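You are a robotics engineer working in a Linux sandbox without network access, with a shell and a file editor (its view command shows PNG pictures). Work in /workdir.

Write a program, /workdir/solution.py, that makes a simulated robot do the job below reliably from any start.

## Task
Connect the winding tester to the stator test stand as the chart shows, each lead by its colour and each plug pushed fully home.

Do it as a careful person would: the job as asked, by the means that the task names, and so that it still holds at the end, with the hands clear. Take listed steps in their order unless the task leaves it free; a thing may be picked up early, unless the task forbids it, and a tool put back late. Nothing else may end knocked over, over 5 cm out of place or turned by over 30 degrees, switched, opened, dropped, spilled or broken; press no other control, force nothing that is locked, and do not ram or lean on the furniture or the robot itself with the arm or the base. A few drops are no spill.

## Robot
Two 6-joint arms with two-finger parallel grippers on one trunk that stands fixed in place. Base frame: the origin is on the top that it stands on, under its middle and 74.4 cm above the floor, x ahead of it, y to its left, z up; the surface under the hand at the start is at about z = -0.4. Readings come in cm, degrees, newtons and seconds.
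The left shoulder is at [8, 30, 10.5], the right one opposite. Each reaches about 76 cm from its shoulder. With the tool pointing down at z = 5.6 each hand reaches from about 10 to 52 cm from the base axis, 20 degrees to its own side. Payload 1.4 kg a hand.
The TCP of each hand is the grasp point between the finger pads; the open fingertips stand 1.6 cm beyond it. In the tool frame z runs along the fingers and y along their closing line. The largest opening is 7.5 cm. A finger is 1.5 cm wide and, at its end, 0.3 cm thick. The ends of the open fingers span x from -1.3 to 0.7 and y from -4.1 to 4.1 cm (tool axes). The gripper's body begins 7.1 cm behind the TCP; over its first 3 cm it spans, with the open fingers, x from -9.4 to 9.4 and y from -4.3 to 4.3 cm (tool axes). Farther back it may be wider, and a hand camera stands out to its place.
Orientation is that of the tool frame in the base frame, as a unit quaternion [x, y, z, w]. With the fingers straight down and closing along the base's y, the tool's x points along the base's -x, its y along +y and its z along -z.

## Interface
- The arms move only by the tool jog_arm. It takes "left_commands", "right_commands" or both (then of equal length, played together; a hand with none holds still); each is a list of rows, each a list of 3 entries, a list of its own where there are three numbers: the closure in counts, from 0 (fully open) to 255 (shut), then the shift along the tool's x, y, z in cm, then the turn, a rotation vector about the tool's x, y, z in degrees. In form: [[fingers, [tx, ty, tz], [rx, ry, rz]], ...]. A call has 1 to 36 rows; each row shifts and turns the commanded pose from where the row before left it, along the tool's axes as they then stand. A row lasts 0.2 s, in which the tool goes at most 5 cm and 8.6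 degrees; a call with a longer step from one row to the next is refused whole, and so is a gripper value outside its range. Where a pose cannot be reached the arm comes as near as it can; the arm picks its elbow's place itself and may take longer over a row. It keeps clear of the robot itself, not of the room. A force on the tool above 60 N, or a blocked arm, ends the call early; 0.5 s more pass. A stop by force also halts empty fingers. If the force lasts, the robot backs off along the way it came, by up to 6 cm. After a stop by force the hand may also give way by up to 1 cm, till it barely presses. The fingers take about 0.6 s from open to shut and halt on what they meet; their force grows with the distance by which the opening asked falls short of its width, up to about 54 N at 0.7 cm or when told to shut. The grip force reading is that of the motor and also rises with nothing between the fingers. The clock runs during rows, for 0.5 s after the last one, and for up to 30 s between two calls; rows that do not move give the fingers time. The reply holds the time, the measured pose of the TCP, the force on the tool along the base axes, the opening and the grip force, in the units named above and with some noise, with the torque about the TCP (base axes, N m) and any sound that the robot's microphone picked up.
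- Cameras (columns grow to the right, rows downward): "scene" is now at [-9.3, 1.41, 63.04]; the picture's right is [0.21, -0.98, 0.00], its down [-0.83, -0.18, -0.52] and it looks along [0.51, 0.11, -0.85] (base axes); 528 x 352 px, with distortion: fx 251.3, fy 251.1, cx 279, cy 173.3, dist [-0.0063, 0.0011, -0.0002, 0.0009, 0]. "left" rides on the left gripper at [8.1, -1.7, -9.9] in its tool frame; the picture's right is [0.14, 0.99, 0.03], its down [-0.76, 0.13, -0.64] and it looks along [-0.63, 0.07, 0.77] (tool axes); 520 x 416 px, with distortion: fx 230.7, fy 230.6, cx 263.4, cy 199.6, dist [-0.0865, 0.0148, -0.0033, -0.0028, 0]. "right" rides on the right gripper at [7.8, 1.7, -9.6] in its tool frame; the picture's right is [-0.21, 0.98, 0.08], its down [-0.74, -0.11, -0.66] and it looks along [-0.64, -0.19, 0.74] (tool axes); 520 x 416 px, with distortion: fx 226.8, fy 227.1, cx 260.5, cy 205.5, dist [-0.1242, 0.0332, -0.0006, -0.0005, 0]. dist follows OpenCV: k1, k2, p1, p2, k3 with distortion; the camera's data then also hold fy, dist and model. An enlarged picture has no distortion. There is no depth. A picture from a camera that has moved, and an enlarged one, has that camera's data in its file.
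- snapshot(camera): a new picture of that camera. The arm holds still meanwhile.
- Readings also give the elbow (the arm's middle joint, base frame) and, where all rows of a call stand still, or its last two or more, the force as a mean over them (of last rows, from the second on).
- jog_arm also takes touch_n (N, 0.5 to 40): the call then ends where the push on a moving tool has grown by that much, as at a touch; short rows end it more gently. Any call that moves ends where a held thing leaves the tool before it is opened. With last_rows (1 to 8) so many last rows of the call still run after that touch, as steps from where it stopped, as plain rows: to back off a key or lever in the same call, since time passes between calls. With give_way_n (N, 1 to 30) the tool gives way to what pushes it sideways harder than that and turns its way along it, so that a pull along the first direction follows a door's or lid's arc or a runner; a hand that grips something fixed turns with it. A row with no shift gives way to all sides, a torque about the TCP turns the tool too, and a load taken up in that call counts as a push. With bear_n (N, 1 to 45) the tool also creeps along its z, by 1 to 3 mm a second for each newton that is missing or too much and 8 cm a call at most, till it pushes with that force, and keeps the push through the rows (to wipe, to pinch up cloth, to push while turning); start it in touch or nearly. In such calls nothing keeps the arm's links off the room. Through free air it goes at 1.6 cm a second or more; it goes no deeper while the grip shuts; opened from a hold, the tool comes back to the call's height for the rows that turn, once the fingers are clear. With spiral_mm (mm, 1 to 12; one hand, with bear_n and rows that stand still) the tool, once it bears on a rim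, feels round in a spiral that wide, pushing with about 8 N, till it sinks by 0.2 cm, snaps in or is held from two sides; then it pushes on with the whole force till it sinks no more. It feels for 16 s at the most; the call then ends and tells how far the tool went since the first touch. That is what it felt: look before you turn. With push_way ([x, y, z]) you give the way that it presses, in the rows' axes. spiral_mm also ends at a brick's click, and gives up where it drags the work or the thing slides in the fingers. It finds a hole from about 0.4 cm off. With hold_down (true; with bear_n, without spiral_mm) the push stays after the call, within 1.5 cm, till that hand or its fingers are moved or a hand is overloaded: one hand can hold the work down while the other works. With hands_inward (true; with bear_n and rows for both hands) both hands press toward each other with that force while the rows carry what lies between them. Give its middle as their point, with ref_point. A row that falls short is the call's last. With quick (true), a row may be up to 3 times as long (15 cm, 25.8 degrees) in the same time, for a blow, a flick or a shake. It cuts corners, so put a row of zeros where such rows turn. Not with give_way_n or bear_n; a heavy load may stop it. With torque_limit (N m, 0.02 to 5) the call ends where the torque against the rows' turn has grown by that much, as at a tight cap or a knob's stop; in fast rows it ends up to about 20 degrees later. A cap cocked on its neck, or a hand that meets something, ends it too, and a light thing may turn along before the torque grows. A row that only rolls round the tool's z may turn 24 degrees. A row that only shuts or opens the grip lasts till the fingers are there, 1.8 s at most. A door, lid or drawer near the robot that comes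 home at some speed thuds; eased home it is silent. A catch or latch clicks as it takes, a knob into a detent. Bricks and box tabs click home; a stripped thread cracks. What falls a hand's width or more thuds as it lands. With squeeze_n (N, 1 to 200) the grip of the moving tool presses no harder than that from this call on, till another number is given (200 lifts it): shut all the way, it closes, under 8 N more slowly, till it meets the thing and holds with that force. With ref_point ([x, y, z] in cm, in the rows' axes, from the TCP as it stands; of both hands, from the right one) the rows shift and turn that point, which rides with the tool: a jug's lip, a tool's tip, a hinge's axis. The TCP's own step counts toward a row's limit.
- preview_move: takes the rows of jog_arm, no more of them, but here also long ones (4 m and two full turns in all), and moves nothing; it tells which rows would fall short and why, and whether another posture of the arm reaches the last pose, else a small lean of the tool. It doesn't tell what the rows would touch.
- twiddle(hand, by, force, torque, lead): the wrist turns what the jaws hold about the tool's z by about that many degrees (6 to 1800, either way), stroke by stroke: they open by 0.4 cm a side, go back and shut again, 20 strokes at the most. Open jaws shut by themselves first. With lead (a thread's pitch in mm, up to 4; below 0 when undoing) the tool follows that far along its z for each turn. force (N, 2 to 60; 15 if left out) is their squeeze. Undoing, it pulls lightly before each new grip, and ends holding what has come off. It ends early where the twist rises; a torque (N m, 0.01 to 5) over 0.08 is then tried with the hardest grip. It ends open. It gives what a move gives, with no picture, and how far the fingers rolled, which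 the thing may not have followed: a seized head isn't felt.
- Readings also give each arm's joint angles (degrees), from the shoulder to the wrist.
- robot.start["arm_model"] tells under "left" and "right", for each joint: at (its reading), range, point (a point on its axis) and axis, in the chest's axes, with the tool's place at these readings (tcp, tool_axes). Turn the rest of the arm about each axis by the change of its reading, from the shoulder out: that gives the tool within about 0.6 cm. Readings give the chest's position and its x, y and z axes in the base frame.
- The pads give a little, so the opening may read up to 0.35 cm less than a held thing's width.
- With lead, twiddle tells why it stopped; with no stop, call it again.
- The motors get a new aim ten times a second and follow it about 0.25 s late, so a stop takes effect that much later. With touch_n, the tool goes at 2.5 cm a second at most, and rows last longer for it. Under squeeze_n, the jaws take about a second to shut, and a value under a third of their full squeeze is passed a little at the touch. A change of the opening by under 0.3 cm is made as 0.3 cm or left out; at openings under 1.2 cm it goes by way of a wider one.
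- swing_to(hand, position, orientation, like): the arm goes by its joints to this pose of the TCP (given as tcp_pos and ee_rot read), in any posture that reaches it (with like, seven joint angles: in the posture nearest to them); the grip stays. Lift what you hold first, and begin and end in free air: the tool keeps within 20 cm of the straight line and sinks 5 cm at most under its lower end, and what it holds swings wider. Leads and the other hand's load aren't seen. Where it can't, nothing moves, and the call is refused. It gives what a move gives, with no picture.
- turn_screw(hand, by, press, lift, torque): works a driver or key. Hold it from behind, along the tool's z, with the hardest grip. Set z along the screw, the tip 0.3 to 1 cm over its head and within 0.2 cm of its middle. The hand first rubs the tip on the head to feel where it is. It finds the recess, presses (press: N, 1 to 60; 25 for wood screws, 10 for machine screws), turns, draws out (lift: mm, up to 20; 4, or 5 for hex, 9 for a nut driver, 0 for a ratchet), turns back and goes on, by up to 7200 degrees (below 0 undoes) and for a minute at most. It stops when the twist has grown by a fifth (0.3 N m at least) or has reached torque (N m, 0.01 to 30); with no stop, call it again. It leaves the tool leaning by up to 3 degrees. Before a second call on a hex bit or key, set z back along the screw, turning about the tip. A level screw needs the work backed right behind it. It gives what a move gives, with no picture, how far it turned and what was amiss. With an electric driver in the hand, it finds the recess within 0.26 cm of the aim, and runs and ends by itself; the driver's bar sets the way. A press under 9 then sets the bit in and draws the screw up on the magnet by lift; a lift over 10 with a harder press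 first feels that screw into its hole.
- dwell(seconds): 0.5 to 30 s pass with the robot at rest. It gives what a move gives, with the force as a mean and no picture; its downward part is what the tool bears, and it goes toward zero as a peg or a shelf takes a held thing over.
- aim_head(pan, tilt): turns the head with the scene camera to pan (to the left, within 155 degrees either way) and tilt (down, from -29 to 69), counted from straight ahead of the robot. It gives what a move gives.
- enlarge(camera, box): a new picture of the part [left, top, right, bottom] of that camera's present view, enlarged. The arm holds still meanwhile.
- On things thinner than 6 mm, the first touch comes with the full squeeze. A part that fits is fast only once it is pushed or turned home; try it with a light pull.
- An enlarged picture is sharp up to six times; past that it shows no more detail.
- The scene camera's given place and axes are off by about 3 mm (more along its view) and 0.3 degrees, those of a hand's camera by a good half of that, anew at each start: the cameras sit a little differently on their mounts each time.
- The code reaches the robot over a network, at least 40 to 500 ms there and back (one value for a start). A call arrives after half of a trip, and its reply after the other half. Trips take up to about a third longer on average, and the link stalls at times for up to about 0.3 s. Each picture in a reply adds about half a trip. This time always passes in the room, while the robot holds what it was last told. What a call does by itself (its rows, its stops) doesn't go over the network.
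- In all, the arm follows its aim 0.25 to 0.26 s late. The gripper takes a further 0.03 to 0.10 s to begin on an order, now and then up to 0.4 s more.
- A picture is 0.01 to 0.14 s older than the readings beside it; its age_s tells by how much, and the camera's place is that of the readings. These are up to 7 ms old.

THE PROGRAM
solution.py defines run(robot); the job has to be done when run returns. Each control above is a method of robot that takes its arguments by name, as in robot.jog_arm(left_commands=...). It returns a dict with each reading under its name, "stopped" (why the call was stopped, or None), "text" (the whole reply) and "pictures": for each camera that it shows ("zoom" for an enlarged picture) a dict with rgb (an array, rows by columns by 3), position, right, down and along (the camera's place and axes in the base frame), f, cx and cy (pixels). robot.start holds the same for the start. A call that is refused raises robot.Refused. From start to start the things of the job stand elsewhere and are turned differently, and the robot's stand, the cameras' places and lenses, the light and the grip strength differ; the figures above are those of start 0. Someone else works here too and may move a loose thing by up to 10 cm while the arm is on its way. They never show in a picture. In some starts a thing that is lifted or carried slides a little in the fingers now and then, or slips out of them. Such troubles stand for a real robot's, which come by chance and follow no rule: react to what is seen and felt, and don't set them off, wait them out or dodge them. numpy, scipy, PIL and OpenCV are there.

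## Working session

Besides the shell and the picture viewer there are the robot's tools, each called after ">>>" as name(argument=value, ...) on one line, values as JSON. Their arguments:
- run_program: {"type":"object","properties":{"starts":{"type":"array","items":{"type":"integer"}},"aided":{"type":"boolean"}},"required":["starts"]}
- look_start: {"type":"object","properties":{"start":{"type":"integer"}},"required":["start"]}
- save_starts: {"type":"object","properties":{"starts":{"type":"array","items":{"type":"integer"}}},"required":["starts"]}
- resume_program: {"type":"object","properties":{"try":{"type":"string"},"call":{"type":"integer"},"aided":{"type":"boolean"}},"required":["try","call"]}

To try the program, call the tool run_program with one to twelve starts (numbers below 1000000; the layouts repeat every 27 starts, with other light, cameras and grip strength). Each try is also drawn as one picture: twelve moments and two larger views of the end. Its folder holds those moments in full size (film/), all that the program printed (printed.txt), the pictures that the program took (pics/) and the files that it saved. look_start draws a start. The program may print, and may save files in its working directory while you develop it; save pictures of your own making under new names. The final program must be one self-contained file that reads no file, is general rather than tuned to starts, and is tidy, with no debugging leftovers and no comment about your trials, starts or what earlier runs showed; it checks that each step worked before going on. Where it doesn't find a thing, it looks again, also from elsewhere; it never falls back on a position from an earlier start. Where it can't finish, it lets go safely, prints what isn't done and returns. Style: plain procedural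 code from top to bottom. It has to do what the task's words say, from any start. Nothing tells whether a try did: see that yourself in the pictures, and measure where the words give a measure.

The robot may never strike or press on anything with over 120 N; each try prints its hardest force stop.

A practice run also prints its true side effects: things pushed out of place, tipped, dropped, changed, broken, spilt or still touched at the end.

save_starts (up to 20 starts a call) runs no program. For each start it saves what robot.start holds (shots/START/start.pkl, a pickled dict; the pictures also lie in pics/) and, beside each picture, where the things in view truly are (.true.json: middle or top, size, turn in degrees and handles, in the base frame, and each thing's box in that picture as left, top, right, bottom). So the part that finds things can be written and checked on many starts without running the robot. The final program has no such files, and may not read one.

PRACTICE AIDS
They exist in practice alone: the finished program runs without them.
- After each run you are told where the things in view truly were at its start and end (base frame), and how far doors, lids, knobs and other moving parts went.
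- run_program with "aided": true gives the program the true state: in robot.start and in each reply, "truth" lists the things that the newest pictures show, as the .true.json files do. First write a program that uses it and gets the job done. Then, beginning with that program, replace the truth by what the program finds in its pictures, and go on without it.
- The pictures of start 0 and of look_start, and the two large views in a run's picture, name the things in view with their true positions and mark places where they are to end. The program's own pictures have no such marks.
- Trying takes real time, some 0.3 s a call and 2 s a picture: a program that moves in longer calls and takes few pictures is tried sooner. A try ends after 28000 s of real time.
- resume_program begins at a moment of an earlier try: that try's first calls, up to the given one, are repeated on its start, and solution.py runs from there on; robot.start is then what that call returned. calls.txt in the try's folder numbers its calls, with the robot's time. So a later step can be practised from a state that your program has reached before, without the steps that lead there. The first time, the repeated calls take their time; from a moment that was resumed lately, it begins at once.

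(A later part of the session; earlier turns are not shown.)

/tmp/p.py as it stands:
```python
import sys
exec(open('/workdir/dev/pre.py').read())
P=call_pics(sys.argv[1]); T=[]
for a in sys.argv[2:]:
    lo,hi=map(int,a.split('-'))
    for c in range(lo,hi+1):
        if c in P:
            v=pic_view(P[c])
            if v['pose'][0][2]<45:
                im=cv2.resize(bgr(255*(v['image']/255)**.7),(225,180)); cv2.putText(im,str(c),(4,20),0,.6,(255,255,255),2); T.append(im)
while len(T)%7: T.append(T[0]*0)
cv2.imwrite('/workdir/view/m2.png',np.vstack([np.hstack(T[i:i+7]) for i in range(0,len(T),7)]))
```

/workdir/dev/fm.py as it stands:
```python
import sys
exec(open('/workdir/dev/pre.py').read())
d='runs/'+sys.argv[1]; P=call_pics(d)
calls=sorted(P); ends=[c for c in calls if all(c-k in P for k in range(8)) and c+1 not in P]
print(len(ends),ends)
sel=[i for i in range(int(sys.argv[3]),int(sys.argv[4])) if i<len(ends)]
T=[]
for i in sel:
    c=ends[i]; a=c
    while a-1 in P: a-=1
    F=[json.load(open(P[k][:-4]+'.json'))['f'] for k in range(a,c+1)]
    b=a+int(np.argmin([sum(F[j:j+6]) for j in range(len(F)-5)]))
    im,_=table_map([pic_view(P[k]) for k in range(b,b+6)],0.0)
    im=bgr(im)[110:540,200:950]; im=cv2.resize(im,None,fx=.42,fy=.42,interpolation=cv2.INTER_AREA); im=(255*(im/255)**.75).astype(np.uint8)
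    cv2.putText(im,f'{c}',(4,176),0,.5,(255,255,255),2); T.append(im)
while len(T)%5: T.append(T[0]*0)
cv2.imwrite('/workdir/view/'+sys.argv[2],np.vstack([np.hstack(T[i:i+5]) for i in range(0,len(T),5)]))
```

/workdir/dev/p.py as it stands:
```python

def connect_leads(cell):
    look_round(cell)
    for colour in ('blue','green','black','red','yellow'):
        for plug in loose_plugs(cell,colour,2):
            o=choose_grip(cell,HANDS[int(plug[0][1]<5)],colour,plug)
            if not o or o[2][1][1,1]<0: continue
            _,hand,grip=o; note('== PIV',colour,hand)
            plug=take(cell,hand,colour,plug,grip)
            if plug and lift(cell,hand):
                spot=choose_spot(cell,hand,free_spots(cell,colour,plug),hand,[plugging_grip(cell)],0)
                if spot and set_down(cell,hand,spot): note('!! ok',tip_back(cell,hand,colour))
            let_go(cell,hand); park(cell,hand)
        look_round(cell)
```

View /workdir/view/m3.png

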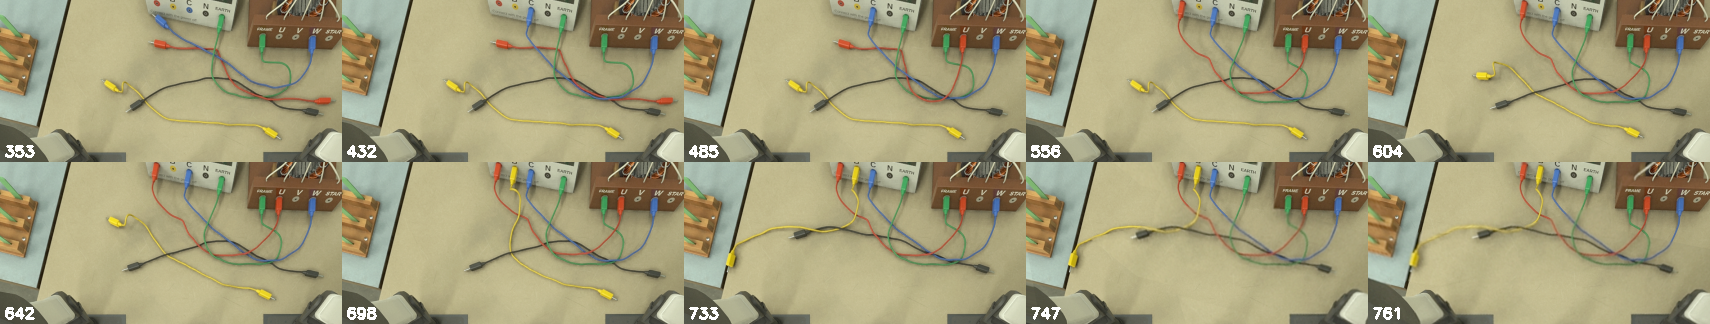

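View /workdir/view/m4.png

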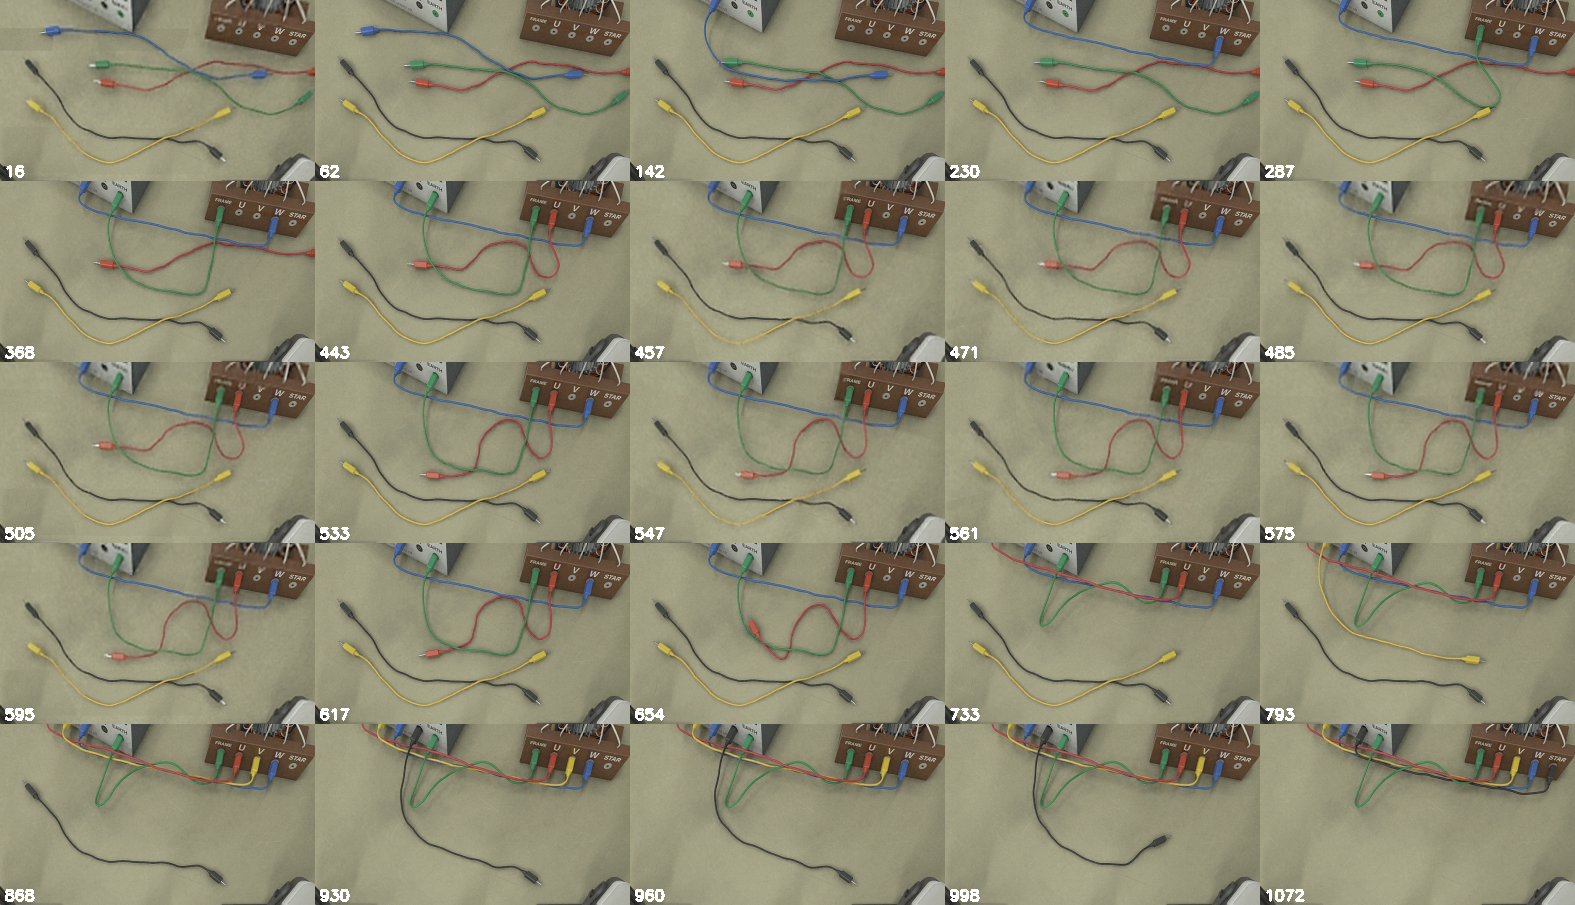

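```bash
cd /workdir; sed -n 699,726p runs/055_start122/calls.txt | awk '{printf "%s:%s:%s ",$1,$2,substr($4,1,3)}'; echo; timeout 60 python3 /tmp/p.py runs/055_start122 699-733; timeout 100 python3 dev/fm.py 055_start120 m4.png 0 25 | cut -c1-200; python3 - <<'E'
import cv2,numpy as np
a=cv2.imread('/workdir/view/m2.png'); b=cv2.imread('/workdir/view/m4.png'); w=min(a.shape[1],b.shape[1])
cv2.imwrite('/workdir/view/m5.png',np.vstack([a[:,:w],b[:,:w]]))
E
cat runs/055_start12*/printed.txt; grep -nE 'open\(|pickle|imwrite|imread|note\(|DBG|truth|sleep' solution.py; grep -n '#' solution.py | cut -c1-150; cmp solution.py runs/055_start129/solution.py && echo "same as tested"
```

```text
699:1033.1:pre 700:1039.2:jog 701:1039.4:enl 702:1041.4:jog 703:1043.1:jog 704:1044.8:jog 705:1045.0:enl 706:1047.6:jog 707:1049.3:jog 708:1051.0:jog 709:1051.2:enl 710:1053.0:jog 711:1054.2:jog 712:1055.5:jog 713:1057.0:jog 714:1062.9:jog 715:1064.4:jog 716:1065.7:jog 717:1067.8:jog 718:1070.2:jog 719:1075.5:jog 720:1075.7:enl 721:1076.7:enl 722:1077.5:enl 723:1077.7:enl 724:1078.0:enl 725:1078.2:enl 726:1078.5:enl 
30 [16, 62, 120, 169, 223, 265, 318, 390, 442, 490, 544, 599, 661, 697, 761, 840, 870, 909, 951, 995, 1026, 1078, 1110, 1153, 1194, 1248, 1281, 1313, 1356, 1432]
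Not done: the yellow lead is not home in the stand.
34:# The blocks that make up a device: front, rear, width and height. The stand has a panel, a foot, wires and the stator.
42:# How much wider than a plug the fingers stand if they hold it so.
90:# The level that the head camera's pictures are laid on. Each hand learns the work's true height by its own camera.
102:# ---------------------------------------------------------------- geometry
152:# ---------------------------------------------------------------- pictures
234:# ---------------------------------------------------------------- the two panels
235:# A panel's frame lies at its middle socket: x into the device, y to the left, z up.
411:# ---------------------------------------------------------------- the plugs
412:# A plug's frame lies in the middle of its body: x toward the pin, z up.
614:# ---------------------------------------------------------------- the arms
615:# Each arm has the maker's model, in which rows are commanded, and a fitted one,
616:# which tells where the hand truly is among the things that the head camera has seen.
854:# ---------------------------------------------------------------- keeping clear
987:# ---------------------------------------------------------------- looking
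1149:# ---------------------------------------------------------------- the chart
1232:# ---------------------------------------------------------------- picking up and laying down
1233:# A grip is the tool's pose in the frame of a plug that lies on the bench.
1534:# ---------------------------------------------------------------- plugging in
1535:# A tip is the place of the pin's end, counted from the socket's mouth in the panel's axes.
1536:# A plug in a socket is "short" till it snaps "home".
1537:# If it later looks loose it is "doubted", till a push has "proved" it.
1920:# ---------------------------------------------------------------- leads that are caught
2100:# ---------------------------------------------------------------- the job
same as tested
```

View /workdir/view/m5.png

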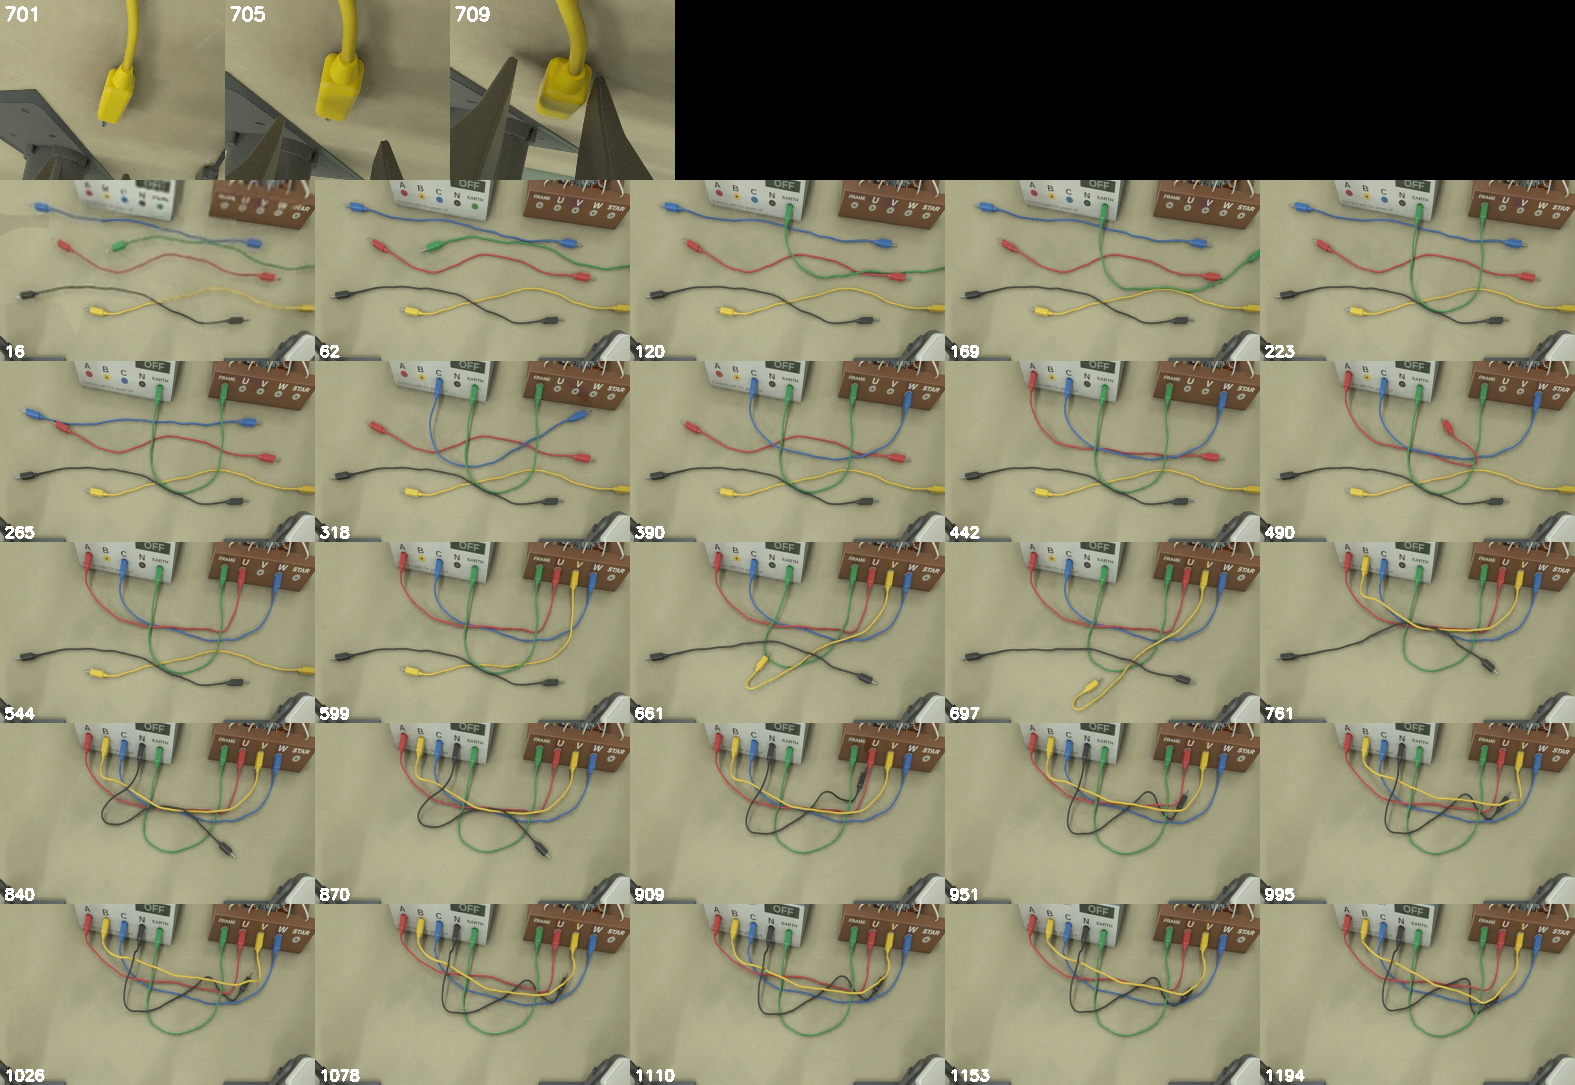

